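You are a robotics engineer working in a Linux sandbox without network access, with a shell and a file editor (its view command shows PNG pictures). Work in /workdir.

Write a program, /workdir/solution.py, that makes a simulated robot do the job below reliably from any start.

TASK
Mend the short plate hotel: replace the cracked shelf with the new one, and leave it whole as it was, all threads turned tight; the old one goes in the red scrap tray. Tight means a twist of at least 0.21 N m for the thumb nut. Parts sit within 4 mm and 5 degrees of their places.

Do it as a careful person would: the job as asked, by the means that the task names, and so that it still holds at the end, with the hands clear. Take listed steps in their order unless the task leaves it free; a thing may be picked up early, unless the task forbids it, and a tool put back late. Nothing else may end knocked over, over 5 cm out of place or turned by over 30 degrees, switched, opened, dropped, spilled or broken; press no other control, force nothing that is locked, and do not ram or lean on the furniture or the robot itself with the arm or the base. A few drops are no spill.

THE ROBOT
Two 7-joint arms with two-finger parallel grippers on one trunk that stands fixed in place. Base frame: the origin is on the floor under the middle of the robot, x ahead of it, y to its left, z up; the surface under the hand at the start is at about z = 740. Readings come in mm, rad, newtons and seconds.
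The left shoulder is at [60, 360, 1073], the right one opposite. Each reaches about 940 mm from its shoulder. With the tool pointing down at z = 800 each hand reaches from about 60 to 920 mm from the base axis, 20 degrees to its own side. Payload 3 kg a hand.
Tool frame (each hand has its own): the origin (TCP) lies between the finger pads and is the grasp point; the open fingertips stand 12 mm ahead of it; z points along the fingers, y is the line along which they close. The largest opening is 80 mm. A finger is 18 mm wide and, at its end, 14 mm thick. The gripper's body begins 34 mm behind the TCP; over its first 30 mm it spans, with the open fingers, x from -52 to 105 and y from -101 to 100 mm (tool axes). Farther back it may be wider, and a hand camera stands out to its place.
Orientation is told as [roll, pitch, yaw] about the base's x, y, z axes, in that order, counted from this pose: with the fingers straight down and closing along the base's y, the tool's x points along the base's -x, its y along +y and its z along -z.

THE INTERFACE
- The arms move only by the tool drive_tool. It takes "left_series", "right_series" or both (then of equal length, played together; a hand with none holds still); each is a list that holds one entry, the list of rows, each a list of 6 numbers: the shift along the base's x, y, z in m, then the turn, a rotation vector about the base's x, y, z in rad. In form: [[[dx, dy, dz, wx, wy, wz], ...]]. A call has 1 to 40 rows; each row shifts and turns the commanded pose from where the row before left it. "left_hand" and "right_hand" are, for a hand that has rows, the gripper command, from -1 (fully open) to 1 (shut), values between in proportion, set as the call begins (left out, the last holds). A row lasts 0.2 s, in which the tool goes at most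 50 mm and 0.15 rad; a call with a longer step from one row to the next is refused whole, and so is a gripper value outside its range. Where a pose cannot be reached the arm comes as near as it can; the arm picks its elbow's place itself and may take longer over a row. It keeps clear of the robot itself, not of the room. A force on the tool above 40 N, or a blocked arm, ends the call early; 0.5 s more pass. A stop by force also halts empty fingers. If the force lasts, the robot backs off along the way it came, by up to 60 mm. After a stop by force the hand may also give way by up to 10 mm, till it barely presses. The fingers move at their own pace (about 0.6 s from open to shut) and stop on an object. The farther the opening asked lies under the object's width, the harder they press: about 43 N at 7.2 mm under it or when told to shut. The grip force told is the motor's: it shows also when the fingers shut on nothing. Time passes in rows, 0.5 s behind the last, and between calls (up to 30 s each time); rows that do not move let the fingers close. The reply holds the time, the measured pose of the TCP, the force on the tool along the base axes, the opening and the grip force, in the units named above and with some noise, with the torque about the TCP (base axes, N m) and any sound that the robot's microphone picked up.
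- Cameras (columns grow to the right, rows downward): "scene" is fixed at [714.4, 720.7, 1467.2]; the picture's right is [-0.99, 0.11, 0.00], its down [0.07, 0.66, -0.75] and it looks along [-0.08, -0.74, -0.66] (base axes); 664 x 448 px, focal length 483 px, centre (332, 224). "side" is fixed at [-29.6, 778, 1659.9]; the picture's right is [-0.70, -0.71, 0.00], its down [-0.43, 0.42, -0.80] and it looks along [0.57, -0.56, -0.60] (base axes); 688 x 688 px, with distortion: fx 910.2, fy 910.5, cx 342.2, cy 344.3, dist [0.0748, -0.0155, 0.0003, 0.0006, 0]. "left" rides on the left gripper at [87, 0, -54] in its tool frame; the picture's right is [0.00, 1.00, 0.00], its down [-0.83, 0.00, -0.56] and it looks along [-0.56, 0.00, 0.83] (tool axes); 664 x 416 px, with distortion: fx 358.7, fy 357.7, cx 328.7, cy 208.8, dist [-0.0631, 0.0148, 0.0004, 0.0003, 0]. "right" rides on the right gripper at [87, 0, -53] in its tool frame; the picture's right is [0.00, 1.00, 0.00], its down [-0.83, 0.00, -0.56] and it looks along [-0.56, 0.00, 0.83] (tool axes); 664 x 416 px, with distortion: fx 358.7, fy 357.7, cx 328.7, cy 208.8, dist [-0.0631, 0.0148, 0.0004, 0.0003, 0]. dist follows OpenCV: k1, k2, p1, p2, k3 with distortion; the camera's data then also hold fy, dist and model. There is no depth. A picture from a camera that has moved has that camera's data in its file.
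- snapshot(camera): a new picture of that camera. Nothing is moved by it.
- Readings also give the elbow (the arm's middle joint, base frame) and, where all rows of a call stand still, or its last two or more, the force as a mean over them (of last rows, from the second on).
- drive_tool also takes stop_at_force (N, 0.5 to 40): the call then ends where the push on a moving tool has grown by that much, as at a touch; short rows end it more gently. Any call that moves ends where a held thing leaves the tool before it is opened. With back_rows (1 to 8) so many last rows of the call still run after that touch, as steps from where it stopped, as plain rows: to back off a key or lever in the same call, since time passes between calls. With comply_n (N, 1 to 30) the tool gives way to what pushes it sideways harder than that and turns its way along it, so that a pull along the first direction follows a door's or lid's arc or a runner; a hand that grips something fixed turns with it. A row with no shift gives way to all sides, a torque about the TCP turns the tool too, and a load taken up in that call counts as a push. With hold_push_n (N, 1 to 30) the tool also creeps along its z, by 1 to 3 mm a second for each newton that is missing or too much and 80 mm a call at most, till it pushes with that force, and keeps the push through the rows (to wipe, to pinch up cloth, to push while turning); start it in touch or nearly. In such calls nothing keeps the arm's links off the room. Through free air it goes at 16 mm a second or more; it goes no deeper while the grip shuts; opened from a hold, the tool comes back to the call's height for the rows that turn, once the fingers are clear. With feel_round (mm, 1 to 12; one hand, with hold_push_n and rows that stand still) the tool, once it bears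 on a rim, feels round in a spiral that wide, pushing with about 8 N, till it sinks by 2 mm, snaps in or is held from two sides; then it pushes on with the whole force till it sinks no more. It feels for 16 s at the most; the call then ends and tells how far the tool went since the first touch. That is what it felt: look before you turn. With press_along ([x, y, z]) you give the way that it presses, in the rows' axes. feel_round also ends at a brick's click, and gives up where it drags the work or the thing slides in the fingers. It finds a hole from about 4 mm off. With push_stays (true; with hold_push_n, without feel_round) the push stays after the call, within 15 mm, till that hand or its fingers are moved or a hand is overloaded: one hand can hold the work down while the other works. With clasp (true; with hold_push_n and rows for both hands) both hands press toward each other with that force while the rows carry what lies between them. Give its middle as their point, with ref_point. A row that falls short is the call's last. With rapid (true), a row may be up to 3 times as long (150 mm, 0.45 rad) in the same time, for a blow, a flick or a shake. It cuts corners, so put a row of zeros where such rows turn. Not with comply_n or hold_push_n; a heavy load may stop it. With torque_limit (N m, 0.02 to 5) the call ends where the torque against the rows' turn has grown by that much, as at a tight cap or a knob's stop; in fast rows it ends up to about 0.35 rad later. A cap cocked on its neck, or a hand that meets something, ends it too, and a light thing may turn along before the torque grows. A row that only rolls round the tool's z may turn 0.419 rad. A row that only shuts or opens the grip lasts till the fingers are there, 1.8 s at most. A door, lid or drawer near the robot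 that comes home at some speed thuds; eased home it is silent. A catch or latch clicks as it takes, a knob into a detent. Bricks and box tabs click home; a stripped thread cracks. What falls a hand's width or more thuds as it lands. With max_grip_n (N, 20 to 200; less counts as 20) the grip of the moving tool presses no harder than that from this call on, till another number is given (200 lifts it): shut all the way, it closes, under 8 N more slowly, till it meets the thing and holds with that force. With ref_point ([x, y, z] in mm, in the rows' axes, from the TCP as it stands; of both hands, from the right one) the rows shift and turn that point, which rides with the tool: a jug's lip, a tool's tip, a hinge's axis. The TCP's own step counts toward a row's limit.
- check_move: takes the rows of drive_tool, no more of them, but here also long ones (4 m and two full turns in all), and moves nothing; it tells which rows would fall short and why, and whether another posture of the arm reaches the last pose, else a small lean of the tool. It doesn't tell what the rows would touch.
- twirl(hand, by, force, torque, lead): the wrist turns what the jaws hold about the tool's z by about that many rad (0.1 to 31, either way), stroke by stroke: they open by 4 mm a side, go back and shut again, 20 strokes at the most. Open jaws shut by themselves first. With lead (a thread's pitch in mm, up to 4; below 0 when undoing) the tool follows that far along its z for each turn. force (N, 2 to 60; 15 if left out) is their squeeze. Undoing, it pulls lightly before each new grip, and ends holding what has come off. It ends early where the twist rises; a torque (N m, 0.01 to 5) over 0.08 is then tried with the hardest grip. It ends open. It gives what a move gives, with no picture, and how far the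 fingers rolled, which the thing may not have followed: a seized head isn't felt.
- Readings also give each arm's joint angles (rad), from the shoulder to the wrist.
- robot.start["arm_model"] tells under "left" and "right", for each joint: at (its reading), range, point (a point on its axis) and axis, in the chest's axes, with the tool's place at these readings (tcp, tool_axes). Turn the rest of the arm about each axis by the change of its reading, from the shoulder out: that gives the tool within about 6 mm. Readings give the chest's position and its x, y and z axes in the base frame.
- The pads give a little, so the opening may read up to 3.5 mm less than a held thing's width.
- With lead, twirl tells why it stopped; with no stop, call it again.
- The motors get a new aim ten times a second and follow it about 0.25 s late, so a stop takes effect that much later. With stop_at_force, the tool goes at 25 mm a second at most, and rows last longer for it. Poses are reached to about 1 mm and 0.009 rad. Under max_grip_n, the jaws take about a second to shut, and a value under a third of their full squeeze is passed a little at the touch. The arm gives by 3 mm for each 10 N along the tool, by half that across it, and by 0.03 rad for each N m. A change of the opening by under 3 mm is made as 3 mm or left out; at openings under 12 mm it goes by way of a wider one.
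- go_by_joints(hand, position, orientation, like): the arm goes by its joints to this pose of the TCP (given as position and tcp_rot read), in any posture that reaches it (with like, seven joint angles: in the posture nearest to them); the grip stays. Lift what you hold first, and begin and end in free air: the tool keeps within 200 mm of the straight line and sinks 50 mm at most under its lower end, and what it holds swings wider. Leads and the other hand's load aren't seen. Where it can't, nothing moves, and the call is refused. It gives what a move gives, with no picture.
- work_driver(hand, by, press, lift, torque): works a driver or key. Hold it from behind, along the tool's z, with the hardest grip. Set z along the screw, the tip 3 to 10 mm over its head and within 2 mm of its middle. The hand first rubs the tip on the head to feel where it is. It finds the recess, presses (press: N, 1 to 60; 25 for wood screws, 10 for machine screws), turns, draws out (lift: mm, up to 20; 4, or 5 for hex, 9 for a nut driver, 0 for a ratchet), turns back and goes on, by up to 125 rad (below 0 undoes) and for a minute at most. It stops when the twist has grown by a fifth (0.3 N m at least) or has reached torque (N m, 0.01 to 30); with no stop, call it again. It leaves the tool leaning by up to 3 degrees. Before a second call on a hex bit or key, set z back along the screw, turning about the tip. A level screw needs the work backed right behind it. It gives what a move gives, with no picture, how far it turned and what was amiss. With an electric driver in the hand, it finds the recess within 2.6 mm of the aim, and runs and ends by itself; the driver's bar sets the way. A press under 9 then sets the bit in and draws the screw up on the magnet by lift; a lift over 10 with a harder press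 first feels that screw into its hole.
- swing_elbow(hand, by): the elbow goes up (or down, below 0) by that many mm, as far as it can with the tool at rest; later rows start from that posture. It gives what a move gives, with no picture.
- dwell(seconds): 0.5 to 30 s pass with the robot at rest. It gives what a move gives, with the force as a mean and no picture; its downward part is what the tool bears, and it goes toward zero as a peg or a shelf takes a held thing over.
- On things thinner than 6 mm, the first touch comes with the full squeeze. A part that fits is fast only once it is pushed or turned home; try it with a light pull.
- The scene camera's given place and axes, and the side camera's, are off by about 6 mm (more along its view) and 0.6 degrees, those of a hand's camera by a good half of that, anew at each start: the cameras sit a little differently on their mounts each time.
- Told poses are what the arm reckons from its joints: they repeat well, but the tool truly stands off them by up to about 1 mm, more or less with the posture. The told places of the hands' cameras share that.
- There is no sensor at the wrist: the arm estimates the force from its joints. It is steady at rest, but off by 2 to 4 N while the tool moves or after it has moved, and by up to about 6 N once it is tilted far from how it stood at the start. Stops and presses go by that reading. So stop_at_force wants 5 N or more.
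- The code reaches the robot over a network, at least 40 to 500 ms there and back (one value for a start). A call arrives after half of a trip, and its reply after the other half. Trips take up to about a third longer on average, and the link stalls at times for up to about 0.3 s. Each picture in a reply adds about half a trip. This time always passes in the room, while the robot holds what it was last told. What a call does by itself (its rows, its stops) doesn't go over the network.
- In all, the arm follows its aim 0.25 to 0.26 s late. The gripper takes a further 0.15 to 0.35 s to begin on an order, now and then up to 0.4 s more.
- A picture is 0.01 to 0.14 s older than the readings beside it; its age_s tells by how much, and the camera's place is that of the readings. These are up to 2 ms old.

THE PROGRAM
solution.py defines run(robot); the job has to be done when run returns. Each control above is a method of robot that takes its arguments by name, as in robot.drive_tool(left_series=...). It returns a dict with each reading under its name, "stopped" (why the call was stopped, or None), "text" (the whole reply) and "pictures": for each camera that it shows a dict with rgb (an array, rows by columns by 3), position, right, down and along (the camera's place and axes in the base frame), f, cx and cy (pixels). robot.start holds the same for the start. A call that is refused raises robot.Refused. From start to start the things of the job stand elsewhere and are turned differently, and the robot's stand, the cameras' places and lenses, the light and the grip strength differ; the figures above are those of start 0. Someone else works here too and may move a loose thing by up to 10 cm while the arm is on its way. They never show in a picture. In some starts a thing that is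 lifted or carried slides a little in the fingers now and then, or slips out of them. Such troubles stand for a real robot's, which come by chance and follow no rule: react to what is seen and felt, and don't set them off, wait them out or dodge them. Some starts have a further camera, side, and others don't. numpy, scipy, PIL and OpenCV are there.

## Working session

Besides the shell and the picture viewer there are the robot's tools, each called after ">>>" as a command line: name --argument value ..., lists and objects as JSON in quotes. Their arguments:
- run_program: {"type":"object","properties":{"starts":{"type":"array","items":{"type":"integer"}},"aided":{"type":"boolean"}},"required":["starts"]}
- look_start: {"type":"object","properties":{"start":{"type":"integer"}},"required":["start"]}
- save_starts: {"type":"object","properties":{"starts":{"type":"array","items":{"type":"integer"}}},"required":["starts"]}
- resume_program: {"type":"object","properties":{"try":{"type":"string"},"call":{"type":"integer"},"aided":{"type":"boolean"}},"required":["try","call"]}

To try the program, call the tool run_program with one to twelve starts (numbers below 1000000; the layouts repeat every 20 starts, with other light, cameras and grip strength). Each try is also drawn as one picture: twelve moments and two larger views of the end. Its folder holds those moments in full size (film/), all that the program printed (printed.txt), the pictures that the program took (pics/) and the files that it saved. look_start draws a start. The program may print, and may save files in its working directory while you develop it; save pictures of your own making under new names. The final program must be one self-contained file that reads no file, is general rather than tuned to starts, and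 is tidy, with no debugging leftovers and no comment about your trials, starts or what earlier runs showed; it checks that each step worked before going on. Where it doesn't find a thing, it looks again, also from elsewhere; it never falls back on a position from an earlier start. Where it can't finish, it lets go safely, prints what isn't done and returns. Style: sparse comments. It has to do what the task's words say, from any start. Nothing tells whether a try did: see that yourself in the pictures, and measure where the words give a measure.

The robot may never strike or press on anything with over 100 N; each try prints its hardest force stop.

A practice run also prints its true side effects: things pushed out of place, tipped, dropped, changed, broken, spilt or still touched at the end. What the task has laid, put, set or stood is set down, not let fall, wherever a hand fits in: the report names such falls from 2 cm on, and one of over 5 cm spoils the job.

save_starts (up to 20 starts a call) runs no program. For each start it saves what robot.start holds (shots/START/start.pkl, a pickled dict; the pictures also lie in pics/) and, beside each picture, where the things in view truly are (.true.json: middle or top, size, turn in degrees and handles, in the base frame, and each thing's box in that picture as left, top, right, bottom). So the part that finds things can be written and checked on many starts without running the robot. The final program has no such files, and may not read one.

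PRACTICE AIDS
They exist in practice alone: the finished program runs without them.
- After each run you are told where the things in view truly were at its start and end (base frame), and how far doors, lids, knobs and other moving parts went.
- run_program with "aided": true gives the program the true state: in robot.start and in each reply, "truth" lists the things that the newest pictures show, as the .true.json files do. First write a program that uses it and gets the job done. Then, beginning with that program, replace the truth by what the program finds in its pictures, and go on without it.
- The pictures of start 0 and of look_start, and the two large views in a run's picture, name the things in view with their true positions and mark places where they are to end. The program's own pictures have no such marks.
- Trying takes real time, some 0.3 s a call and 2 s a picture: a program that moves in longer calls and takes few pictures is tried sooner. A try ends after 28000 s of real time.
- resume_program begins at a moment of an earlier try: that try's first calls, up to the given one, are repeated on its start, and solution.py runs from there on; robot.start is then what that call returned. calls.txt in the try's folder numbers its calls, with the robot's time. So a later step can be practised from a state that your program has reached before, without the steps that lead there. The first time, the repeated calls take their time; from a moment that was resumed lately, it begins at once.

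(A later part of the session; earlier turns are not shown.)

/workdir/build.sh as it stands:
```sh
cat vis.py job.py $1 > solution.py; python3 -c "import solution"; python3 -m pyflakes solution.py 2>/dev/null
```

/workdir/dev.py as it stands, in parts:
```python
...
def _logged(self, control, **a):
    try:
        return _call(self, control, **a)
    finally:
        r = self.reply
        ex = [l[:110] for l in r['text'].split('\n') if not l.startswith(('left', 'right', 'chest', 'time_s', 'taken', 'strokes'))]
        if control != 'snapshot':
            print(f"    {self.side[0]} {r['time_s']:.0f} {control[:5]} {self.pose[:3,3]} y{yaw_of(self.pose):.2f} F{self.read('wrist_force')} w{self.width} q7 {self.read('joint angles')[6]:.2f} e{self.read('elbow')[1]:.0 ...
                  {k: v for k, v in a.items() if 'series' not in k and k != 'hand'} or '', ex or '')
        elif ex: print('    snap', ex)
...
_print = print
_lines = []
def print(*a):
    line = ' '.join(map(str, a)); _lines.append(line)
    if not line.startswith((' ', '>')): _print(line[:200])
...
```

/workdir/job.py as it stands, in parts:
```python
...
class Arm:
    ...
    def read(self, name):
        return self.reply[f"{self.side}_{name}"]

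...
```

>>> run_program --starts '[1,3,6,8,9,10,16,17]' --aided true

```text
start 1: the program crashed; ended at 233 s after 34 calls; force stops 0; side effects: ht nut is still touched; picture: runs/015_start1/film.png
truly, at the start (base frame, mm): shelf middle [775.0, -21.0, 777.0], turned -90.0 degrees; shelf middle [775.0, -21.0, 812.0], turned -90.0 degrees; new shelf middle [728.0, 273.0, 757.0], turned 5.0 degrees; shelf middle [775.0, -21.0, 882.0], turned -90.0 degrees; thumb nut middle [775.0, -105.0, 910.0], turned -90.0 degrees; cracked shelf middle [775.0, -21.0, 847.0], turned -90.0 degrees; scrap top [795.0, -310.0, 744.0], turned -90.0 degrees
truly, at the end (base frame, mm): shelf middle [775.0, -21.0, 777.0], turned -90.0 degrees; shelf middle [775.0, -21.0, 811.0], turned -90.0 degrees; new shelf middle [728.0, 273.0, 757.0], turned 5.0 degrees; shelf middle [775.0, -21.0, 881.0], turned -90.0 degrees; thumb nut middle [655.0, -364.0, 938.0], turned 87.0 degrees; cracked shelf middle [775.0, -21.0, 846.0], turned -90.0 degrees; scrap top [795.0, -310.0, 744.0], turned -90.0 degrees; red scrap tray middle [795.0, -310.0, 755.0], turned -90.0 degrees; blue well insert middle [740.0, 420.0, 753.0], turned -90.0 degrees; green well insert middle [740.0, 492.0, 753.0], turned -90.0 degrees; green well insert middle [815.0, 420.0, 753.0], turned -90.0 degrees; blue well insert middle [815.0, 492.0, 753.0], turned -90.0 degrees; yellow well insert middle [740.0, 565.0, 753.0], turned -90.0 degrees; yellow well insert middle [815.0, 565.0, 753.0], turned -90.0 degrees; deep lid middle [925.0, 495.0, 764.0], turned -88.0 degrees
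Traceback (most recent call last):
  File "solution.py", line 1140, in run
    Job(_Robot(robot)).run()
    ~~~~~~~~~~~~~~~~~~~~~~^^
  File "solution.py", line 668, in run
    if not self.persist(name, part, step):
           ~~~~~~~~~~~~^^^^^^^^^^^^^^^^^^
  File "solution.py", line 682, in persist
    step()
    ~~~~^^
  File "solution.py", line 1111, in g
    r = f(self, *a, **k)
  File "solution.py", line 1005, in park_nut
    self.set_down(arm, nut.spot)
    ~~~~~~~~~~~~~^^^^^^^^^^^^^^^
  File "solution.py", line 1111, in g
    r = f(self, *a, **k)
  File "solution.py", line 931, in set_down
    pose = self.measure_load(arm)
  File "solution.py", line 1111, in g
    r = f(self, *a, **k)
  File "solution.py", line 841, in measure_load
    pose, share = part.match(view, arm.pose @ part.held, IN_HAND)
                  ~~~~~~~~~~^^^^^^^^^^^^^^^^^^^^^^^^^^^^^^^^^^^^^
  File "solution.py", line 1112, in g
    if show and show(self, r, *a) is not None: print('  =', name, show(self, r, *a))
                ~~~~^^^^^^^^^^^^^
  File "solution.py", line 1116, in <lambda>
    _trace(Part, 'match', lambda s, r, v, g, *a: None if a[-1:] == (800,) else f"{s.name} {_p(r[0])} share {r[1]:.2f} moved {difference(g, r[0])[:3]}")
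                                                         ^^^^^^^^^^^^^^^^
ValueError: The truth value of an array with more than one element is ambiguous. Use a.any() or a.all()

start 3: the program crashed; ended at 236 s after 32 calls; force stops 0; side effects: ht nut is still touched; picture: runs/015_start3/film.png
truly, at the start (base frame, mm): shelf middle [575.0, -121.0, 777.0], turned -90.0 degrees; shelf middle [575.0, -121.0, 812.0], turned -90.0 degrees; new shelf middle [530.0, 154.0, 757.0], turned 100.0 degrees; shelf middle [575.0, -121.0, 882.0], turned -90.0 degrees; thumb nut middle [575.0, -205.0, 910.0], turned -90.0 degrees; cracked shelf middle [575.0, -121.0, 847.0], turned -90.0 degrees; scrap top [595.0, -410.0, 744.0], turned -90.0 degrees; red scrap tray middle [595.0, -410.0, 755.0], turned -90.0 degrees
truly, at the end (base frame, mm): shelf middle [575.0, -121.0, 777.0], turned -90.0 degrees; shelf middle [575.0, -121.0, 811.0], turned -90.0 degrees; new shelf middle [530.0, 154.0, 757.0], turned 100.0 degrees; shelf middle [575.0, -121.0, 881.0], turned -90.0 degrees; thumb nut middle [457.0, -465.0, 939.0], turned 89.0 degrees; cracked shelf middle [575.0, -121.0, 846.0], turned -90.0 degrees; scrap top [595.0, -410.0, 744.0], turned -90.0 degrees; red scrap tray middle [595.0, -410.0, 755.0], turned -90.0 degrees; blue well insert middle [540.0, 320.0, 753.0], turned -90.0 degrees; green well insert middle [540.0, 392.0, 753.0], turned -90.0 degrees; green well insert middle [615.0, 320.0, 753.0], turned -90.0 degrees; blue well insert middle [615.0, 392.0, 753.0], turned -90.0 degrees; yellow well insert middle [540.0, 465.0, 753.0], turned -90.0 degrees; yellow well insert middle [615.0, 465.0, 753.0], turned -90.0 degrees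; deep lid middle [725.0, 395.0, 764.0], turned -88.0 degrees
Traceback (most recent call last):
  File "solution.py", line 1140, in run
    Job(_Robot(robot)).run()
    ~~~~~~~~~~~~~~~~~~~~~~^^
  File "solution.py", line 668, in run
    if not self.persist(name, part, step):
           ~~~~~~~~~~~~^^^^^^^^^^^^^^^^^^
  File "solution.py", line 682, in persist
    step()
    ~~~~^^
  File "solution.py", line 1111, in g
    r = f(self, *a, **k)
  File "solution.py", line 1005, in park_nut
    self.set_down(arm, nut.spot)
    ~~~~~~~~~~~~~^^^^^^^^^^^^^^^
  File "solution.py", line 1111, in g
    r = f(self, *a, **k)
  File "solution.py", line 931, in set_down
    pose = self.measure_load(arm)
  File "solution.py", line 1111, in g
    r = f(self, *a, **k)
  File "solution.py", line 841, in measure_load
    pose, share = part.match(view, arm.pose @ part.held, IN_HAND)
                  ~~~~~~~~~~^^^^^^^^^^^^^^^^^^^^^^^^^^^^^^^^^^^^^
  File "solution.py", line 1112, in g
    if show and show(self, r, *a) is not None: print('  =', name, show(self, r, *a))
                ~~~~^^^^^^^^^^^^^
  File "solution.py", line 1116, in <lambda>
    _trace(Part, 'match', lambda s, r, v, g, *a: None if a[-1:] == (800,) else f"{s.name} {_p(r[0])} share {r[1]:.2f} moved {difference(g, r[0])[:3]}")
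                                                         ^^^^^^^^^^^^^^^^
ValueError: The truth value of an array with more than one element is ambiguous. Use a.any() or a.all()

start 6: the program crashed; ended at 243 s after 34 calls; force stops 0; side effects: ht nut is still touched; picture: runs/015_start6/film.png
truly, at the start (base frame, mm): shelf middle [575.0, -21.0, 777.0], turned -90.0 degrees; shelf middle [575.0, -21.0, 812.0], turned -90.0 degrees; new shelf middle [431.0, 169.0, 757.0], turned 178.0 degrees; shelf middle [575.0, -21.0, 882.0], turned -90.0 degrees; thumb nut middle [575.0, -105.0, 910.0], turned -90.0 degrees; cracked shelf middle [575.0, -21.0, 847.0], turned -90.0 degrees; scrap top [595.0, -310.0, 744.0], turned -90.0 degrees; leaflet middle [894.0, -38.0, 873.0], turned -94.0 degrees; green well insert middle [615.0, 420.0, 753.0], turned -90.0 degrees; red scrap tray middle [595.0, -310.0, 755.0], turned -90.0 degrees
truly, at the end (base frame, mm): shelf middle [575.0, -21.0, 777.0], turned -90.0 degrees; shelf middle [575.0, -21.0, 811.0], turned -90.0 degrees; new shelf middle [431.0, 169.0, 757.0], turned 178.0 degrees; shelf middle [575.0, -21.0, 881.0], turned -90.0 degrees; thumb nut middle [455.0, -364.0, 938.0], turned 88.0 degrees; cracked shelf middle [575.0, -21.0, 846.0], turned -90.0 degrees; scrap top [595.0, -310.0, 744.0], turned -90.0 degrees; red scrap tray middle [595.0, -310.0, 755.0], turned -90.0 degrees; blue well insert middle [540.0, 420.0, 753.0], turned -90.0 degrees; green well insert middle [615.0, 420.0, 753.0], turned -90.0 degrees; blue well insert middle [615.0, 492.0, 753.0], turned -90.0 degrees; deep lid middle [725.0, 495.0, 764.0], turned -88.0 degrees
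Traceback (most recent call last):
  File "solution.py", line 1140, in run
    Job(_Robot(robot)).run()
    ~~~~~~~~~~~~~~~~~~~~~~^^
  File "solution.py", line 668, in run
    if not self.persist(name, part, step):
           ~~~~~~~~~~~~^^^^^^^^^^^^^^^^^^
  File "solution.py", line 682, in persist
    step()
    ~~~~^^
  File "solution.py", line 1111, in g
    r = f(self, *a, **k)
  File "solution.py", line 1005, in park_nut
    self.set_down(arm, nut.spot)
    ~~~~~~~~~~~~~^^^^^^^^^^^^^^^
  File "solution.py", line 1111, in g
    r = f(self, *a, **k)
  File "solution.py", line 931, in set_down
    pose = self.measure_load(arm)
  File "solution.py", line 1111, in g
    r = f(self, *a, **k)
  File "solution.py", line 841, in measure_load
    pose, share = part.match(view, arm.pose @ part.held, IN_HAND)
                  ~~~~~~~~~~^^^^^^^^^^^^^^^^^^^^^^^^^^^^^^^^^^^^^
  File "solution.py", line 1112, in g
    if show and show(self, r, *a) is not None: print('  =', name, show(self, r, *a))
                ~~~~^^^^^^^^^^^^^
  File "solution.py", line 1116, in <lambda>
    _trace(Part, 'match', lambda s, r, v, g, *a: None if a[-1:] == (800,) else f"{s.name} {_p(r[0])} share {r[1]:.2f} moved {difference(g, r[0])[:3]}")
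                                                         ^^^^^^^^^^^^^^^^
ValueError: The truth value of an array with more than one element is ambiguous. Use a.any() or a.all()

start 8: the program crashed; ended at 234 s after 32 calls; force stops 0; side effects: ht nut is still touched; picture: runs/015_start8/film.png
truly, at the start (base frame, mm): shelf middle [575.0, -121.0, 777.0], turned -90.0 degrees; shelf middle [575.0, -121.0, 812.0], turned -90.0 degrees; new shelf middle [610.0, 207.0, 757.0], turned -12.0 degrees; shelf middle [575.0, -121.0, 882.0], turned -90.0 degrees; thumb nut middle [575.0, -205.0, 910.0], turned -90.0 degrees; cracked shelf middle [575.0, -121.0, 847.0], turned -90.0 degrees; scrap top [595.0, -410.0, 744.0], turned -90.0 degrees; red scrap tray middle [595.0, -410.0, 755.0], turned -90.0 degrees
truly, at the end (base frame, mm): shelf middle [575.0, -121.0, 777.0], turned -90.0 degrees; shelf middle [575.0, -121.0, 811.0], turned -90.0 degrees; new shelf middle [610.0, 207.0, 757.0], turned -12.0 degrees; shelf middle [575.0, -121.0, 881.0], turned -90.0 degrees; thumb nut middle [455.0, -464.0, 939.0], turned 88.0 degrees; cracked shelf middle [575.0, -121.0, 846.0], turned -90.0 degrees; scrap top [595.0, -410.0, 744.0], turned -90.0 degrees; red scrap tray middle [595.0, -410.0, 755.0], turned -90.0 degrees; blue well insert middle [540.0, 320.0, 753.0], turned -90.0 degrees; green well insert middle [540.0, 392.0, 753.0], turned -90.0 degrees; green well insert middle [615.0, 320.0, 753.0], turned -90.0 degrees; blue well insert middle [615.0, 392.0, 753.0], turned -90.0 degrees; yellow well insert middle [540.0, 465.0, 753.0], turned -90.0 degrees; yellow well insert middle [615.0, 465.0, 753.0], turned -90.0 degrees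; deep lid middle [725.0, 395.0, 764.0], turned -88.0 degrees
Traceback (most recent call last):
  File "solution.py", line 1140, in run
    Job(_Robot(robot)).run()
    ~~~~~~~~~~~~~~~~~~~~~~^^
  File "solution.py", line 668, in run
    if not self.persist(name, part, step):
           ~~~~~~~~~~~~^^^^^^^^^^^^^^^^^^
  File "solution.py", line 682, in persist
    step()
    ~~~~^^
  File "solution.py", line 1111, in g
    r = f(self, *a, **k)
  File "solution.py", line 1005, in park_nut
    self.set_down(arm, nut.spot)
    ~~~~~~~~~~~~~^^^^^^^^^^^^^^^
  File "solution.py", line 1111, in g
    r = f(self, *a, **k)
  File "solution.py", line 931, in set_down
    pose = self.measure_load(arm)
  File "solution.py", line 1111, in g
    r = f(self, *a, **k)
  File "solution.py", line 841, in measure_load
    pose, share = part.match(view, arm.pose @ part.held, IN_HAND)
                  ~~~~~~~~~~^^^^^^^^^^^^^^^^^^^^^^^^^^^^^^^^^^^^^
  File "solution.py", line 1112, in g
    if show and show(self, r, *a) is not None: print('  =', name, show(self, r, *a))
                ~~~~^^^^^^^^^^^^^
  File "solution.py", line 1116, in <lambda>
    _trace(Part, 'match', lambda s, r, v, g, *a: None if a[-1:] == (800,) else f"{s.name} {_p(r[0])} share {r[1]:.2f} moved {difference(g, r[0])[:3]}")
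                                                         ^^^^^^^^^^^^^^^^
ValueError: The truth value of an array with more than one element is ambiguous. Use a.any() or a.all()

start 9: the program crashed; ended at 238 s after 33 calls; force stops 0; side effects: ht nut is still touched; picture: runs/015_start9/film.png
truly, at the start (base frame, mm): shelf middle [575.0, -21.0, 777.0], turned -90.0 degrees; shelf middle [575.0, -21.0, 812.0], turned -90.0 degrees; new shelf middle [588.0, 216.0, 757.0], turned -101.0 degrees; shelf middle [575.0, -21.0, 882.0], turned -90.0 degrees; thumb nut middle [575.0, -105.0, 910.0], turned -90.0 degrees; cracked shelf middle [575.0, -21.0, 847.0], turned -90.0 degrees; scrap top [595.0, -310.0, 744.0], turned -90.0 degrees; red scrap tray middle [595.0, -310.0, 755.0], turned -90.0 degrees; leaflet middle [815.0, -132.0, 873.0], turned -96.0 degrees
truly, at the end (base frame, mm): shelf middle [575.0, -21.0, 777.0], turned -90.0 degrees; shelf middle [575.0, -21.0, 811.0], turned -90.0 degrees; new shelf middle [588.0, 216.0, 757.0], turned -101.0 degrees; shelf middle [575.0, -21.0, 881.0], turned -90.0 degrees; thumb nut middle [457.0, -365.0, 936.0], turned 89.0 degrees; cracked shelf middle [575.0, -21.0, 846.0], turned -90.0 degrees; scrap top [595.0, -310.0, 744.0], turned -90.0 degrees; red scrap tray middle [595.0, -310.0, 755.0], turned -90.0 degrees; blue well insert middle [540.0, 420.0, 753.0], turned -90.0 degrees; green well insert middle [540.0, 492.0, 753.0], turned -90.0 degrees; green well insert middle [615.0, 420.0, 753.0], turned -90.0 degrees; blue well insert middle [615.0, 492.0, 753.0], turned -90.0 degrees; yellow well insert middle [615.0, 565.0, 753.0], turned -90.0 degrees; deep lid middle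 [725.0, 495.0, 764.0], turned -88.0 degrees; leaflet middle [815.0, -132.0, 873.0], turned -96.0 degrees
Traceback (most recent call last):
  File "solution.py", line 1140, in run
    Job(_Robot(robot)).run()
    ~~~~~~~~~~~~~~~~~~~~~~^^
  File "solution.py", line 668, in run
    if not self.persist(name, part, step):
           ~~~~~~~~~~~~^^^^^^^^^^^^^^^^^^
  File "solution.py", line 682, in persist
    step()
    ~~~~^^
  File "solution.py", line 1111, in g
    r = f(self, *a, **k)
  File "solution.py", line 1005, in park_nut
    self.set_down(arm, nut.spot)
    ~~~~~~~~~~~~~^^^^^^^^^^^^^^^
  File "solution.py", line 1111, in g
    r = f(self, *a, **k)
  File "solution.py", line 931, in set_down
    pose = self.measure_load(arm)
  File "solution.py", line 1111, in g
    r = f(self, *a, **k)
  File "solution.py", line 841, in measure_load
    pose, share = part.match(view, arm.pose @ part.held, IN_HAND)
                  ~~~~~~~~~~^^^^^^^^^^^^^^^^^^^^^^^^^^^^^^^^^^^^^
  File "solution.py", line 1112, in g
    if show and show(self, r, *a) is not None: print('  =', name, show(self, r, *a))
                ~~~~^^^^^^^^^^^^^
  File "solution.py", line 1116, in <lambda>
    _trace(Part, 'match', lambda s, r, v, g, *a: None if a[-1:] == (800,) else f"{s.name} {_p(r[0])} share {r[1]:.2f} moved {difference(g, r[0])[:3]}")
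                                                         ^^^^^^^^^^^^^^^^
ValueError: The truth value of an array with more than one element is ambiguous. Use a.any() or a.all()

start 10: the program crashed; ended at 230 s after 35 calls; force stops 0; side effects: ht nut is still touched; picture: runs/015_start10/film.png
truly, at the start (base frame, mm): shelf middle [675.0, -21.0, 777.0], turned -90.0 degrees; shelf middle [675.0, -21.0, 812.0], turned -90.0 degrees; new shelf middle [542.0, 167.0, 757.0], turned 9.0 degrees; shelf middle [675.0, -20.0, 882.0], turned -90.0 degrees; thumb nut middle [675.0, -105.0, 910.0], turned -90.0 degrees; cracked shelf middle [675.0, -21.0, 847.0], turned -90.0 degrees; scrap top [695.0, -310.0, 744.0], turned -90.0 degrees; red scrap tray middle [695.0, -310.0, 755.0], turned -90.0 degrees
truly, at the end (base frame, mm): shelf middle [675.0, -21.0, 777.0], turned -90.0 degrees; shelf middle [675.0, -21.0, 811.0], turned -90.0 degrees; new shelf middle [542.0, 167.0, 757.0], turned 9.0 degrees; shelf middle [675.0, -21.0, 881.0], turned -90.0 degrees; thumb nut middle [555.0, -364.0, 939.0], turned 87.0 degrees; cracked shelf middle [675.0, -21.0, 846.0], turned -90.0 degrees; scrap top [695.0, -310.0, 744.0], turned -90.0 degrees; red scrap tray middle [695.0, -310.0, 755.0], turned -90.0 degrees; blue well insert middle [640.0, 420.0, 753.0], turned -90.0 degrees; green well insert middle [640.0, 492.0, 753.0], turned -90.0 degrees; green well insert middle [715.0, 420.0, 753.0], turned -90.0 degrees; blue well insert middle [715.0, 492.0, 753.0], turned -90.0 degrees; yellow well insert middle [640.0, 565.0, 753.0], turned -90.0 degrees; yellow well insert middle [715.0, 565.0, 753.0], turned -90.0 degrees; deep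 lid middle [825.0, 495.0, 764.0], turned -88.0 degrees
Traceback (most recent call last):
  File "solution.py", line 1140, in run
    Job(_Robot(robot)).run()
    ~~~~~~~~~~~~~~~~~~~~~~^^
  File "solution.py", line 668, in run
    if not self.persist(name, part, step):
           ~~~~~~~~~~~~^^^^^^^^^^^^^^^^^^
  File "solution.py", line 682, in persist
    step()
    ~~~~^^
  File "solution.py", line 1111, in g
    r = f(self, *a, **k)
  File "solution.py", line 1005, in park_nut
    self.set_down(arm, nut.spot)
    ~~~~~~~~~~~~~^^^^^^^^^^^^^^^
  File "solution.py", line 1111, in g
    r = f(self, *a, **k)
  File "solution.py", line 931, in set_down
    pose = self.measure_load(arm)
  File "solution.py", line 1111, in g
    r = f(self, *a, **k)
  File "solution.py", line 841, in measure_load
    pose, share = part.match(view, arm.pose @ part.held, IN_HAND)
                  ~~~~~~~~~~^^^^^^^^^^^^^^^^^^^^^^^^^^^^^^^^^^^^^
  File "solution.py", line 1112, in g
    if show and show(self, r, *a) is not None: print('  =', name, show(self, r, *a))
                ~~~~^^^^^^^^^^^^^
  File "solution.py", line 1116, in <lambda>
    _trace(Part, 'match', lambda s, r, v, g, *a: None if a[-1:] == (800,) else f"{s.name} {_p(r[0])} share {r[1]:.2f} moved {difference(g, r[0])[:3]}")
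                                                         ^^^^^^^^^^^^^^^^
ValueError: The truth value of an array with more than one element is ambiguous. Use a.any() or a.all()

start 16: the program crashed; ended at 237 s after 32 calls; force stops 0; side effects: ht nut is still touched; picture: runs/015_start16/film.png
truly, at the start (base frame, mm): shelf middle [575.0, -21.0, 777.0], turned -90.0 degrees; shelf middle [575.0, -21.0, 812.0], turned -90.0 degrees; new shelf middle [393.0, 162.0, 757.0], turned -60.0 degrees; shelf middle [575.0, -21.0, 882.0], turned -90.0 degrees; thumb nut middle [575.0, -105.0, 910.0], turned -90.0 degrees; cracked shelf middle [575.0, -21.0, 847.0], turned -90.0 degrees; scrap top [595.0, -310.0, 744.0], turned -90.0 degrees; red scrap tray middle [595.0, -310.0, 755.0], turned -90.0 degrees
truly, at the end (base frame, mm): shelf middle [575.0, -21.0, 777.0], turned -90.0 degrees; shelf middle [575.0, -21.0, 811.0], turned -90.0 degrees; new shelf middle [393.0, 162.0, 757.0], turned -60.0 degrees; shelf middle [575.0, -21.0, 881.0], turned -90.0 degrees; thumb nut middle [455.0, -364.0, 935.0], turned 90.0 degrees; cracked shelf middle [575.0, -21.0, 846.0], turned -90.0 degrees; scrap top [595.0, -310.0, 744.0], turned -90.0 degrees; red scrap tray middle [595.0, -310.0, 755.0], turned -90.0 degrees; blue well insert middle [540.0, 420.0, 753.0], turned -90.0 degrees; green well insert middle [540.0, 492.0, 753.0], turned -90.0 degrees; green well insert middle [615.0, 420.0, 753.0], turned -90.0 degrees; blue well insert middle [615.0, 492.0, 753.0], turned -90.0 degrees; yellow well insert middle [540.0, 565.0, 753.0], turned -90.0 degrees; yellow well insert middle [615.0, 565.0, 753.0], turned -90.0 degrees; deep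 lid middle [725.0, 495.0, 764.0], turned -88.0 degrees
Traceback (most recent call last):
  File "solution.py", line 1140, in run
    Job(_Robot(robot)).run()
    ~~~~~~~~~~~~~~~~~~~~~~^^
  File "solution.py", line 668, in run
    if not self.persist(name, part, step):
           ~~~~~~~~~~~~^^^^^^^^^^^^^^^^^^
  File "solution.py", line 682, in persist
    step()
    ~~~~^^
  File "solution.py", line 1111, in g
    r = f(self, *a, **k)
  File "solution.py", line 1005, in park_nut
    self.set_down(arm, nut.spot)
    ~~~~~~~~~~~~~^^^^^^^^^^^^^^^
  File "solution.py", line 1111, in g
    r = f(self, *a, **k)
  File "solution.py", line 931, in set_down
    pose = self.measure_load(arm)
  File "solution.py", line 1111, in g
    r = f(self, *a, **k)
  File "solution.py", line 841, in measure_load
    pose, share = part.match(view, arm.pose @ part.held, IN_HAND)
                  ~~~~~~~~~~^^^^^^^^^^^^^^^^^^^^^^^^^^^^^^^^^^^^^
  File "solution.py", line 1112, in g
    if show and show(self, r, *a) is not None: print('  =', name, show(self, r, *a))
                ~~~~^^^^^^^^^^^^^
  File "solution.py", line 1116, in <lambda>
    _trace(Part, 'match', lambda s, r, v, g, *a: None if a[-1:] == (800,) else f"{s.name} {_p(r[0])} share {r[1]:.2f} moved {difference(g, r[0])[:3]}")
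                                                         ^^^^^^^^^^^^^^^^
ValueError: The truth value of an array with more than one element is ambiguous. Use a.any() or a.all()

start 17: the program crashed; ended at 237 s after 31 calls; force stops 0; side effects: ht nut is still touched; picture: runs/015_start17/film.png
truly, at the start (base frame, mm): shelf middle [575.0, -21.0, 777.0], turned -90.0 degrees; shelf middle [575.0, -21.0, 812.0], turned -90.0 degrees; new shelf middle [701.0, 205.0, 757.0], turned -92.0 degrees; shelf middle [575.0, -21.0, 882.0], turned -90.0 degrees; thumb nut middle [575.0, -105.0, 910.0], turned -90.0 degrees; cracked shelf middle [575.0, -21.0, 847.0], turned -90.0 degrees; scrap top [595.0, -310.0, 744.0], turned -90.0 degrees; red scrap tray middle [595.0, -310.0, 755.0], turned -90.0 degrees; green well insert middle [615.0, 420.0, 753.0], turned -90.0 degrees
truly, at the end (base frame, mm): shelf middle [575.0, -21.0, 777.0], turned -90.0 degrees; shelf middle [575.0, -21.0, 811.0], turned -90.0 degrees; new shelf middle [701.0, 205.0, 757.0], turned -92.0 degrees; shelf middle [575.0, -21.0, 881.0], turned -90.0 degrees; thumb nut middle [454.0, -363.0, 935.0], turned 87.0 degrees; cracked shelf middle [575.0, -21.0, 846.0], turned -90.0 degrees; scrap top [595.0, -310.0, 744.0], turned -90.0 degrees; red scrap tray middle [595.0, -310.0, 755.0], turned -90.0 degrees; blue well insert middle [540.0, 420.0, 753.0], turned -90.0 degrees; green well insert middle [615.0, 420.0, 753.0], turned -90.0 degrees; blue well insert middle [615.0, 492.0, 753.0], turned -90.0 degrees; yellow well insert middle [615.0, 565.0, 753.0], turned -90.0 degrees; deep lid middle [725.0, 495.0, 764.0], turned -88.0 degrees
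Traceback (most recent call last):
  File "solution.py", line 1140, in run
    Job(_Robot(robot)).run()
    ~~~~~~~~~~~~~~~~~~~~~~^^
  File "solution.py", line 668, in run
    if not self.persist(name, part, step):
           ~~~~~~~~~~~~^^^^^^^^^^^^^^^^^^
  File "solution.py", line 682, in persist
    step()
    ~~~~^^
  File "solution.py", line 1111, in g
    r = f(self, *a, **k)
  File "solution.py", line 1005, in park_nut
    self.set_down(arm, nut.spot)
    ~~~~~~~~~~~~~^^^^^^^^^^^^^^^
  File "solution.py", line 1111, in g
    r = f(self, *a, **k)
  File "solution.py", line 931, in set_down
    pose = self.measure_load(arm)
  File "solution.py", line 1111, in g
    r = f(self, *a, **k)
  File "solution.py", line 841, in measure_load
    pose, share = part.match(view, arm.pose @ part.held, IN_HAND)
                  ~~~~~~~~~~^^^^^^^^^^^^^^^^^^^^^^^^^^^^^^^^^^^^^
  File "solution.py", line 1112, in g
    if show and show(self, r, *a) is not None: print('  =', name, show(self, r, *a))
                ~~~~^^^^^^^^^^^^^
  File "solution.py", line 1116, in <lambda>
    _trace(Part, 'match', lambda s, r, v, g, *a: None if a[-1:] == (800,) else f"{s.name} {_p(r[0])} share {r[1]:.2f} moved {difference(g, r[0])[:3]}")
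                                                         ^^^^^^^^^^^^^^^^
ValueError: The truth value of an array with more than one element is ambiguous. Use a.any() or a.all()
```

```bash
cd /workdir; python3 - <<'E'
s=open('dev.py').read()
s=s.replace("None if a[-1:] == (800,) else","None if len(a) == 2 and a[1] == 800 else")
s=s.replace("        if show and show(self, r, *a) is not None: print('  =', name, show(self, r, *a))","""        try:
            if show and show(self, r, *a) is not None: print('  =', name, show(self, r, *a))
        except Exception as e: print('  logger', e)""")
s=s.replace("""    finally:
        open('log.txt'""","""    except Exception:
        import traceback
        _lines.append(traceback.format_exc()); _print('CRASH', traceback.format_exc()[-300:])
    finally:
        open('log.txt'""")
open('dev.py','w').write(s)
E
sh build.sh dev.py; for s in 1 3 6 8 9 10 16 17; do echo $s $(grep 'choose_spot' runs/015_start$s/log.txt | cut -c26-) $(grep -o 'rolled: [-0-9.]*' runs/015_start$s/log.txt | cut -c9-) $(grep twirl runs/015_start$s/log.txt | tail -1 | cut -c16-42); done
```

```text
1 [-260. 120.] hotel [ 775.3 -104.3 865. ] h90.0 t0.0 mount [-0.9 -0.1 -1.6] -16.581 -12.392 -9.425 [ 775. -105.5 927.1] y-2
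3 [-260. 120.] hotel [ 574.7 -205. 865. ] h90.5 t0.0 mount [2.2 1.1 2.9] -16.755 -12.566 -9.425 [ 575.3 -204.9 926.2] y-2
6 [-260. 120.] hotel [ 575.1 -104.7 865. ] h90.1 t0.0 mount [-0.6 0.8 -1.8] -16.93 -12.566 -9.425 [ 575.4 -105. 927.7] y-1
8 [-260. 120.] hotel [ 574.4 -204.5 865. ] h90.1 t0.0 mount [ 3.3 -2.5 9.7] -16.755 -12.566 -9.425 [ 575.1 -204.1 927.4] y-2
9 [-260. 120.] hotel [ 574.2 -103.5 865. ] h90.5 t0.0 mount [ 0.3 1.7 -1.6] -16.93 -12.566 -9.425 [ 574.7 -104.5 929.5] y-1
10 [-260. 120.] hotel [ 674.7 -104. 865. ] h89.9 t0.0 mount [-2. 2.5 0.3] -16.755 -12.566 -9.425 [ 674.9 -104.1 926.4] y-2
16 [-260. 120.] hotel [ 574.8 -104.9 865. ] h89.8 t0.0 mount [-1.4 1.4 -3.1] -16.93 -12.566 -9.425 [ 575. -106. 928.] y-1.91
17 [-260. 120.] hotel [ 574.3 -104.8 865. ] h89.9 t0.0 mount [-1.7 -4. -5.6] -16.93 -12.566 -9.425 [ 574.7 -105.2 930.6] y-1
```

>>> run_program --starts '[1,3,6,8,9,10,16,17]' --aided true

```text
start 1: the program ran to its end; ended at 709 s after 237 calls; force stops 0; side effects: none; picture: runs/016_start1/film.png
truly, at the start (base frame, mm): shelf middle [775.0, -21.0, 777.0], turned -90.0 degrees; shelf middle [775.0, -21.0, 812.0], turned -90.0 degrees; new shelf middle [728.0, 273.0, 757.0], turned 5.0 degrees; shelf middle [775.0, -21.0, 882.0], turned -90.0 degrees; thumb nut middle [775.0, -105.0, 910.0], turned -90.0 degrees; cracked shelf middle [775.0, -21.0, 847.0], turned -90.0 degrees; scrap top [795.0, -310.0, 744.0], turned -90.0 degrees
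truly, at the end (base frame, mm): shelf middle [775.0, -21.0, 777.0], turned -90.0 degrees; shelf middle [775.0, -21.0, 812.0], turned -90.0 degrees; new shelf middle [775.0, -21.0, 847.0], turned -90.0 degrees; shelf middle [775.0, -21.0, 882.0], turned -90.0 degrees; thumb nut middle [775.0, -105.0, 910.0], turned 99.0 degrees; cracked shelf middle [797.0, -303.0, 761.0], turned -90.0 degrees; scrap top [795.0, -310.0, 744.0], turned -90.0 degrees; red scrap tray middle [795.0, -310.0, 755.0], turned -90.0 degrees; leaflet middle [1071.0, -40.0, 873.0], turned -101.0 degrees; blue well insert middle [740.0, 420.0, 753.0], turned -90.0 degrees; green well insert middle [740.0, 492.0, 753.0], turned -90.0 degrees; green well insert middle [815.0, 420.0, 753.0], turned -90.0 degrees; blue well insert middle [815.0, 492.0, 753.0], turned -90.0 degrees; yellow well insert middle [815.0, 565.0, 753.0], turned -90.0 degrees; deep lid middle [925.0, 495.0, 764.0], turned -88.0 degrees
Trying to put the top shelf aside: the top shelf slipped out of the fingers.
The hotel is mended and the cracked shelf is in the scrap tray.

start 3: the program ran to its end; ended at 497 s after 181 calls; force stops 1, the hardest at 40 N; side effects: none; picture: runs/016_start3/film.png
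truly, at the start (base frame, mm): shelf middle [575.0, -121.0, 777.0], turned -90.0 degrees; shelf middle [575.0, -121.0, 812.0], turned -90.0 degrees; new shelf middle [530.0, 154.0, 757.0], turned 100.0 degrees; shelf middle [575.0, -121.0, 882.0], turned -90.0 degrees; thumb nut middle [575.0, -205.0, 910.0], turned -90.0 degrees; cracked shelf middle [575.0, -121.0, 847.0], turned -90.0 degrees; scrap top [595.0, -410.0, 744.0], turned -90.0 degrees; red scrap tray middle [595.0, -410.0, 755.0], turned -90.0 degrees
truly, at the end (base frame, mm): shelf middle [575.0, -121.0, 776.0], turned -90.0 degrees; shelf middle [575.0, -121.0, 811.0], turned -90.0 degrees; new shelf middle [530.0, 154.0, 757.0], turned 100.0 degrees; shelf middle [339.0, -413.0, 757.0], turned -90.0 degrees; thumb nut middle [457.0, -465.0, 749.0], turned 88.0 degrees; cracked shelf middle [598.0, -402.0, 761.0], turned -90.0 degrees; scrap top [595.0, -410.0, 744.0], turned -90.0 degrees; blue well insert middle [540.0, 320.0, 753.0], turned -90.0 degrees; green well insert middle [615.0, 320.0, 753.0], turned -90.0 degrees; green well insert middle [540.0, 392.0, 753.0], turned -90.0 degrees; blue well insert middle [615.0, 392.0, 753.0], turned -90.0 degrees; yellow well insert middle [540.0, 465.0, 753.0], turned -90.0 degrees; yellow well insert middle [615.0, 465.0, 753.0], turned -90.0 degrees; deep lid middle [725.0, 395.0, 764.0], turned -88.0 degrees
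Trying to fit the new shelf: the right arm fell short.
Trying to fit the new shelf: the right arm fell short.
Trying to fit the new shelf: the right arm was stopped: stopped in row 21 (right hand): the force on the tool passed its limit at 40 N (the readings are from after the stop); the commanded pose is now
Trying to fit the new shelf: the right arm fell short.
Trying to fit the new shelf: the right arm fell short.
Trying to fit the new shelf: the right arm fell short.
Not done: fit the new shelf; put the top shelf back; put the thumb nut on its stud; tighten the thumb nut

start 6: the program ran to its end; ended at 784 s after 252 calls; force stops 0; side effects: none; picture: runs/016_start6/film.png
truly, at the start (base frame, mm): shelf middle [575.0, -21.0, 777.0], turned -90.0 degrees; shelf middle [575.0, -21.0, 812.0], turned -90.0 degrees; new shelf middle [431.0, 169.0, 757.0], turned 178.0 degrees; shelf middle [575.0, -21.0, 882.0], turned -90.0 degrees; thumb nut middle [575.0, -105.0, 910.0], turned -90.0 degrees; cracked shelf middle [575.0, -21.0, 847.0], turned -90.0 degrees; scrap top [595.0, -310.0, 744.0], turned -90.0 degrees; leaflet middle [894.0, -38.0, 873.0], turned -94.0 degrees; green well insert middle [615.0, 420.0, 753.0], turned -90.0 degrees; red scrap tray middle [595.0, -310.0, 755.0], turned -90.0 degrees
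truly, at the end (base frame, mm): shelf middle [575.0, -21.0, 777.0], turned -90.0 degrees; shelf middle [575.0, -21.0, 812.0], turned -90.0 degrees; new shelf middle [575.0, -21.0, 847.0], turned -90.0 degrees; shelf middle [575.0, -21.0, 882.0], turned -90.0 degrees; thumb nut middle [575.0, -105.0, 910.0], turned 101.0 degrees; cracked shelf middle [598.0, -301.0, 761.0], turned -90.0 degrees; scrap top [595.0, -310.0, 744.0], turned -90.0 degrees; red scrap tray middle [595.0, -310.0, 755.0], turned -90.0 degrees; blue well insert middle [540.0, 420.0, 753.0], turned -90.0 degrees; leaflet middle [894.0, -38.0, 873.0], turned -94.0 degrees; green well insert middle [615.0, 420.0, 753.0], turned -90.0 degrees; blue well insert middle [615.0, 492.0, 753.0], turned -90.0 degrees; deep lid middle [725.0, 495.0, 764.0], turned -88.0 degrees
Trying to fit the new shelf: the new shelf is not where it was.
The hotel is mended and the cracked shelf is in the scrap tray.

start 8: the program ran to its end; ended at 749 s after 242 calls; force stops 0; side effects: none; picture: runs/016_start8/film.png
truly, at the start (base frame, mm): shelf middle [575.0, -121.0, 777.0], turned -90.0 degrees; shelf middle [575.0, -121.0, 812.0], turned -90.0 degrees; new shelf middle [610.0, 207.0, 757.0], turned -12.0 degrees; shelf middle [575.0, -121.0, 882.0], turned -90.0 degrees; thumb nut middle [575.0, -205.0, 910.0], turned -90.0 degrees; cracked shelf middle [575.0, -121.0, 847.0], turned -90.0 degrees; scrap top [595.0, -410.0, 744.0], turned -90.0 degrees; red scrap tray middle [595.0, -410.0, 755.0], turned -90.0 degrees
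truly, at the end (base frame, mm): shelf middle [575.0, -121.0, 777.0], turned -90.0 degrees; shelf middle [575.0, -121.0, 812.0], turned -90.0 degrees; new shelf middle [575.0, -121.0, 847.0], turned -90.0 degrees; shelf middle [575.0, -121.0, 882.0], turned -90.0 degrees; thumb nut middle [575.0, -205.0, 910.0], turned -84.0 degrees; cracked shelf middle [598.0, -403.0, 761.0], turned -90.0 degrees; scrap top [595.0, -410.0, 744.0], turned -90.0 degrees; leaflet middle [836.0, -155.0, 873.0], turned -86.0 degrees; red scrap tray middle [595.0, -410.0, 755.0], turned -90.0 degrees; blue well insert middle [540.0, 320.0, 753.0], turned -90.0 degrees; green well insert middle [540.0, 392.0, 753.0], turned -90.0 degrees; green well insert middle [615.0, 320.0, 753.0], turned -90.0 degrees; blue well insert middle [615.0, 392.0, 753.0], turned -90.0 degrees; deep lid middle [725.0, 395.0, 764.0], turned -88.0 degrees
The hotel is mended and the cracked shelf is in the scrap tray.

start 9: the program ran to its end; ended at 984 s after 330 calls; force stops 0; side effects: none; picture: runs/016_start9/film.png
truly, at the start (base frame, mm): shelf middle [575.0, -21.0, 777.0], turned -90.0 degrees; shelf middle [575.0, -21.0, 812.0], turned -90.0 degrees; new shelf middle [588.0, 216.0, 757.0], turned -101.0 degrees; shelf middle [575.0, -21.0, 882.0], turned -90.0 degrees; thumb nut middle [575.0, -105.0, 910.0], turned -90.0 degrees; cracked shelf middle [575.0, -21.0, 847.0], turned -90.0 degrees; scrap top [595.0, -310.0, 744.0], turned -90.0 degrees; red scrap tray middle [595.0, -310.0, 755.0], turned -90.0 degrees; leaflet middle [815.0, -132.0, 873.0], turned -96.0 degrees
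truly, at the end (base frame, mm): shelf middle [575.0, -21.0, 777.0], turned -90.0 degrees; shelf middle [575.0, -21.0, 812.0], turned -90.0 degrees; new shelf middle [575.0, -21.0, 847.0], turned -90.0 degrees; shelf middle [575.0, -21.0, 882.0], turned -90.0 degrees; thumb nut middle [575.0, -105.0, 910.0], turned 99.0 degrees; cracked shelf middle [598.0, -301.0, 761.0], turned -90.0 degrees; scrap top [595.0, -310.0, 744.0], turned -90.0 degrees; leaflet middle [815.0, -132.0, 873.0], turned -96.0 degrees; red scrap tray middle [595.0, -310.0, 755.0], turned -90.0 degrees; blue well insert middle [540.0, 420.0, 753.0], turned -90.0 degrees; green well insert middle [540.0, 492.0, 753.0], turned -90.0 degrees; green well insert middle [615.0, 420.0, 753.0], turned -90.0 degrees; blue well insert middle [615.0, 492.0, 753.0], turned -90.0 degrees; yellow well insert middle [540.0, 565.0, 753.0], turned -90.0 degrees; yellow well insert middle [615.0, 565.0, 753.0], turned -90.0 degrees; deep lid middle [725.0, 495.0, 764.0], turned -88.0 degrees
Trying to fit the new shelf: the new shelf doesn't show in the fingers.
Letting go: the new shelf doesn't show in the fingers.
Trying to fit the new shelf: the new shelf doesn't slide down the post.
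Trying to fit the new shelf: the new shelf doesn't slide down the post.
The hotel is mended and the cracked shelf is in the scrap tray.

start 10: the program ran to its end; ended at 720 s after 264 calls; force stops 0; side effects: none; picture: runs/016_start10/film.png
truly, at the start (base frame, mm): shelf middle [675.0, -21.0, 777.0], turned -90.0 degrees; shelf middle [675.0, -21.0, 812.0], turned -90.0 degrees; new shelf middle [542.0, 167.0, 757.0], turned 9.0 degrees; shelf middle [675.0, -20.0, 882.0], turned -90.0 degrees; thumb nut middle [675.0, -105.0, 910.0], turned -90.0 degrees; cracked shelf middle [675.0, -21.0, 847.0], turned -90.0 degrees; scrap top [695.0, -310.0, 744.0], turned -90.0 degrees; red scrap tray middle [695.0, -310.0, 755.0], turned -90.0 degrees
truly, at the end (base frame, mm): shelf middle [675.0, -21.0, 777.0], turned -90.0 degrees; shelf middle [675.0, -21.0, 812.0], turned -90.0 degrees; new shelf middle [675.0, -21.0, 847.0], turned -90.0 degrees; shelf middle [675.0, -21.0, 882.0], turned -90.0 degrees; thumb nut middle [675.0, -105.0, 910.0], turned 97.0 degrees; cracked shelf middle [698.0, -303.0, 761.0], turned -90.0 degrees; scrap top [695.0, -310.0, 744.0], turned -90.0 degrees; red scrap tray middle [695.0, -310.0, 755.0], turned -90.0 degrees; leaflet middle [970.0, 37.0, 873.0], turned -81.0 degrees
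Trying to put the top shelf aside: the top shelf slipped out of the fingers.
The hotel is mended and the cracked shelf is in the scrap tray.

start 16: the program ran to its end; ended at 755 s after 240 calls; force stops 0; side effects: none; picture: runs/016_start16/film.png
truly, at the start (base frame, mm): shelf middle [575.0, -21.0, 777.0], turned -90.0 degrees; shelf middle [575.0, -21.0, 812.0], turned -90.0 degrees; new shelf middle [393.0, 162.0, 757.0], turned -60.0 degrees; shelf middle [575.0, -21.0, 882.0], turned -90.0 degrees; thumb nut middle [575.0, -105.0, 910.0], turned -90.0 degrees; cracked shelf middle [575.0, -21.0, 847.0], turned -90.0 degrees; scrap top [595.0, -310.0, 744.0], turned -90.0 degrees; red scrap tray middle [595.0, -310.0, 755.0], turned -90.0 degrees
truly, at the end (base frame, mm): shelf middle [575.0, -21.0, 777.0], turned -90.0 degrees; shelf middle [575.0, -21.0, 812.0], turned -90.0 degrees; new shelf middle [575.0, -21.0, 847.0], turned -90.0 degrees; shelf middle [575.0, -21.0, 882.0], turned -90.0 degrees; thumb nut middle [575.0, -105.0, 910.0], turned 91.0 degrees; cracked shelf middle [596.0, -301.0, 761.0], turned -90.0 degrees; scrap top [595.0, -310.0, 744.0], turned -90.0 degrees; red scrap tray middle [595.0, -310.0, 755.0], turned -90.0 degrees; leaflet middle [872.0, -154.0, 873.0], turned -99.0 degrees; blue well insert middle [540.0, 420.0, 753.0], turned -90.0 degrees; green well insert middle [540.0, 492.0, 753.0], turned -90.0 degrees; green well insert middle [615.0, 420.0, 753.0], turned -90.0 degrees; blue well insert middle [615.0, 492.0, 753.0], turned -90.0 degrees; yellow well insert middle [540.0, 565.0, 753.0], turned -90.0 degrees; yellow well insert middle [615.0, 565.0, 753.0], turned -90.0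 degrees; deep lid middle [725.0, 495.0, 764.0], turned -88.0 degrees
Trying to fit the new shelf: the new shelf doesn't show in the fingers.
Letting go: the new shelf doesn't show in the fingers.
The hotel is mended and the cracked shelf is in the scrap tray.

start 17: the program ran to its end; ended at 749 s after 227 calls; force stops 0; side effects: none; picture: runs/016_start17/film.png
truly, at the start (base frame, mm): shelf middle [575.0, -21.0, 777.0], turned -90.0 degrees; shelf middle [575.0, -21.0, 812.0], turned -90.0 degrees; new shelf middle [701.0, 205.0, 757.0], turned -92.0 degrees; shelf middle [575.0, -21.0, 882.0], turned -90.0 degrees; thumb nut middle [575.0, -105.0, 910.0], turned -90.0 degrees; cracked shelf middle [575.0, -21.0, 847.0], turned -90.0 degrees; scrap top [595.0, -310.0, 744.0], turned -90.0 degrees; red scrap tray middle [595.0, -310.0, 755.0], turned -90.0 degrees; green well insert middle [615.0, 420.0, 753.0], turned -90.0 degrees
truly, at the end (base frame, mm): shelf middle [575.0, -21.0, 777.0], turned -90.0 degrees; shelf middle [575.0, -21.0, 812.0], turned -90.0 degrees; new shelf middle [575.0, -21.0, 847.0], turned -90.0 degrees; shelf middle [575.0, -21.0, 882.0], turned -90.0 degrees; thumb nut middle [575.0, -105.0, 910.0], turned 97.0 degrees; cracked shelf middle [596.0, -303.0, 761.0], turned -90.0 degrees; scrap top [595.0, -310.0, 744.0], turned -90.0 degrees; red scrap tray middle [595.0, -310.0, 755.0], turned -90.0 degrees; blue well insert middle [540.0, 420.0, 753.0], turned -90.0 degrees; green well insert middle [540.0, 492.0, 753.0], turned -90.0 degrees; green well insert middle [615.0, 420.0, 753.0], turned -90.0 degrees; leaflet middle [916.0, -110.0, 873.0], turned -90.0 degrees; blue well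 insert middle [615.0, 492.0, 753.0], turned -90.0 degrees; yellow well insert middle [540.0, 565.0, 753.0], turned -90.0 degrees; yellow well insert middle [615.0, 565.0, 753.0], turned -90.0 degrees; deep lid middle [725.0, 495.0, 764.0], turned -88.0 degrees
The hotel is mended and the cracked shelf is in the scrap tray.
```

```bash
cd /workdir; ls; ls runs | tail -30; cat build.sh; wc -l vis.py job.py dev.py
```

```text
base.py
build.sh
dev.py
dims.py
exp1.py
geo.py
job.py
kin.py
mont.py
old
pics
runs
shots
solution.py
start0
t1.py
t2.py
t3.py
t4.py
t5.py
tv.py
v
vis.py
006_start17
006_start4
006_start5
006_start9
007_start0
008_start0
009_start0
010_start0
011_start0
012_start0
013_start0
013_start17
013_start9
014_start0
015_start1
015_start10
015_start16
015_start17
015_start3
015_start6
015_start8
015_start9
016_start1
016_start10
016_start16
016_start17
016_start3
016_start6
016_start8
016_start9
cat vis.py job.py $1 > solution.py; python3 -c "import solution"; python3 -m pyflakes solution.py 2>/dev/null
  446 vis.py
  640 job.py
   62 dev.py
 1148 total
```

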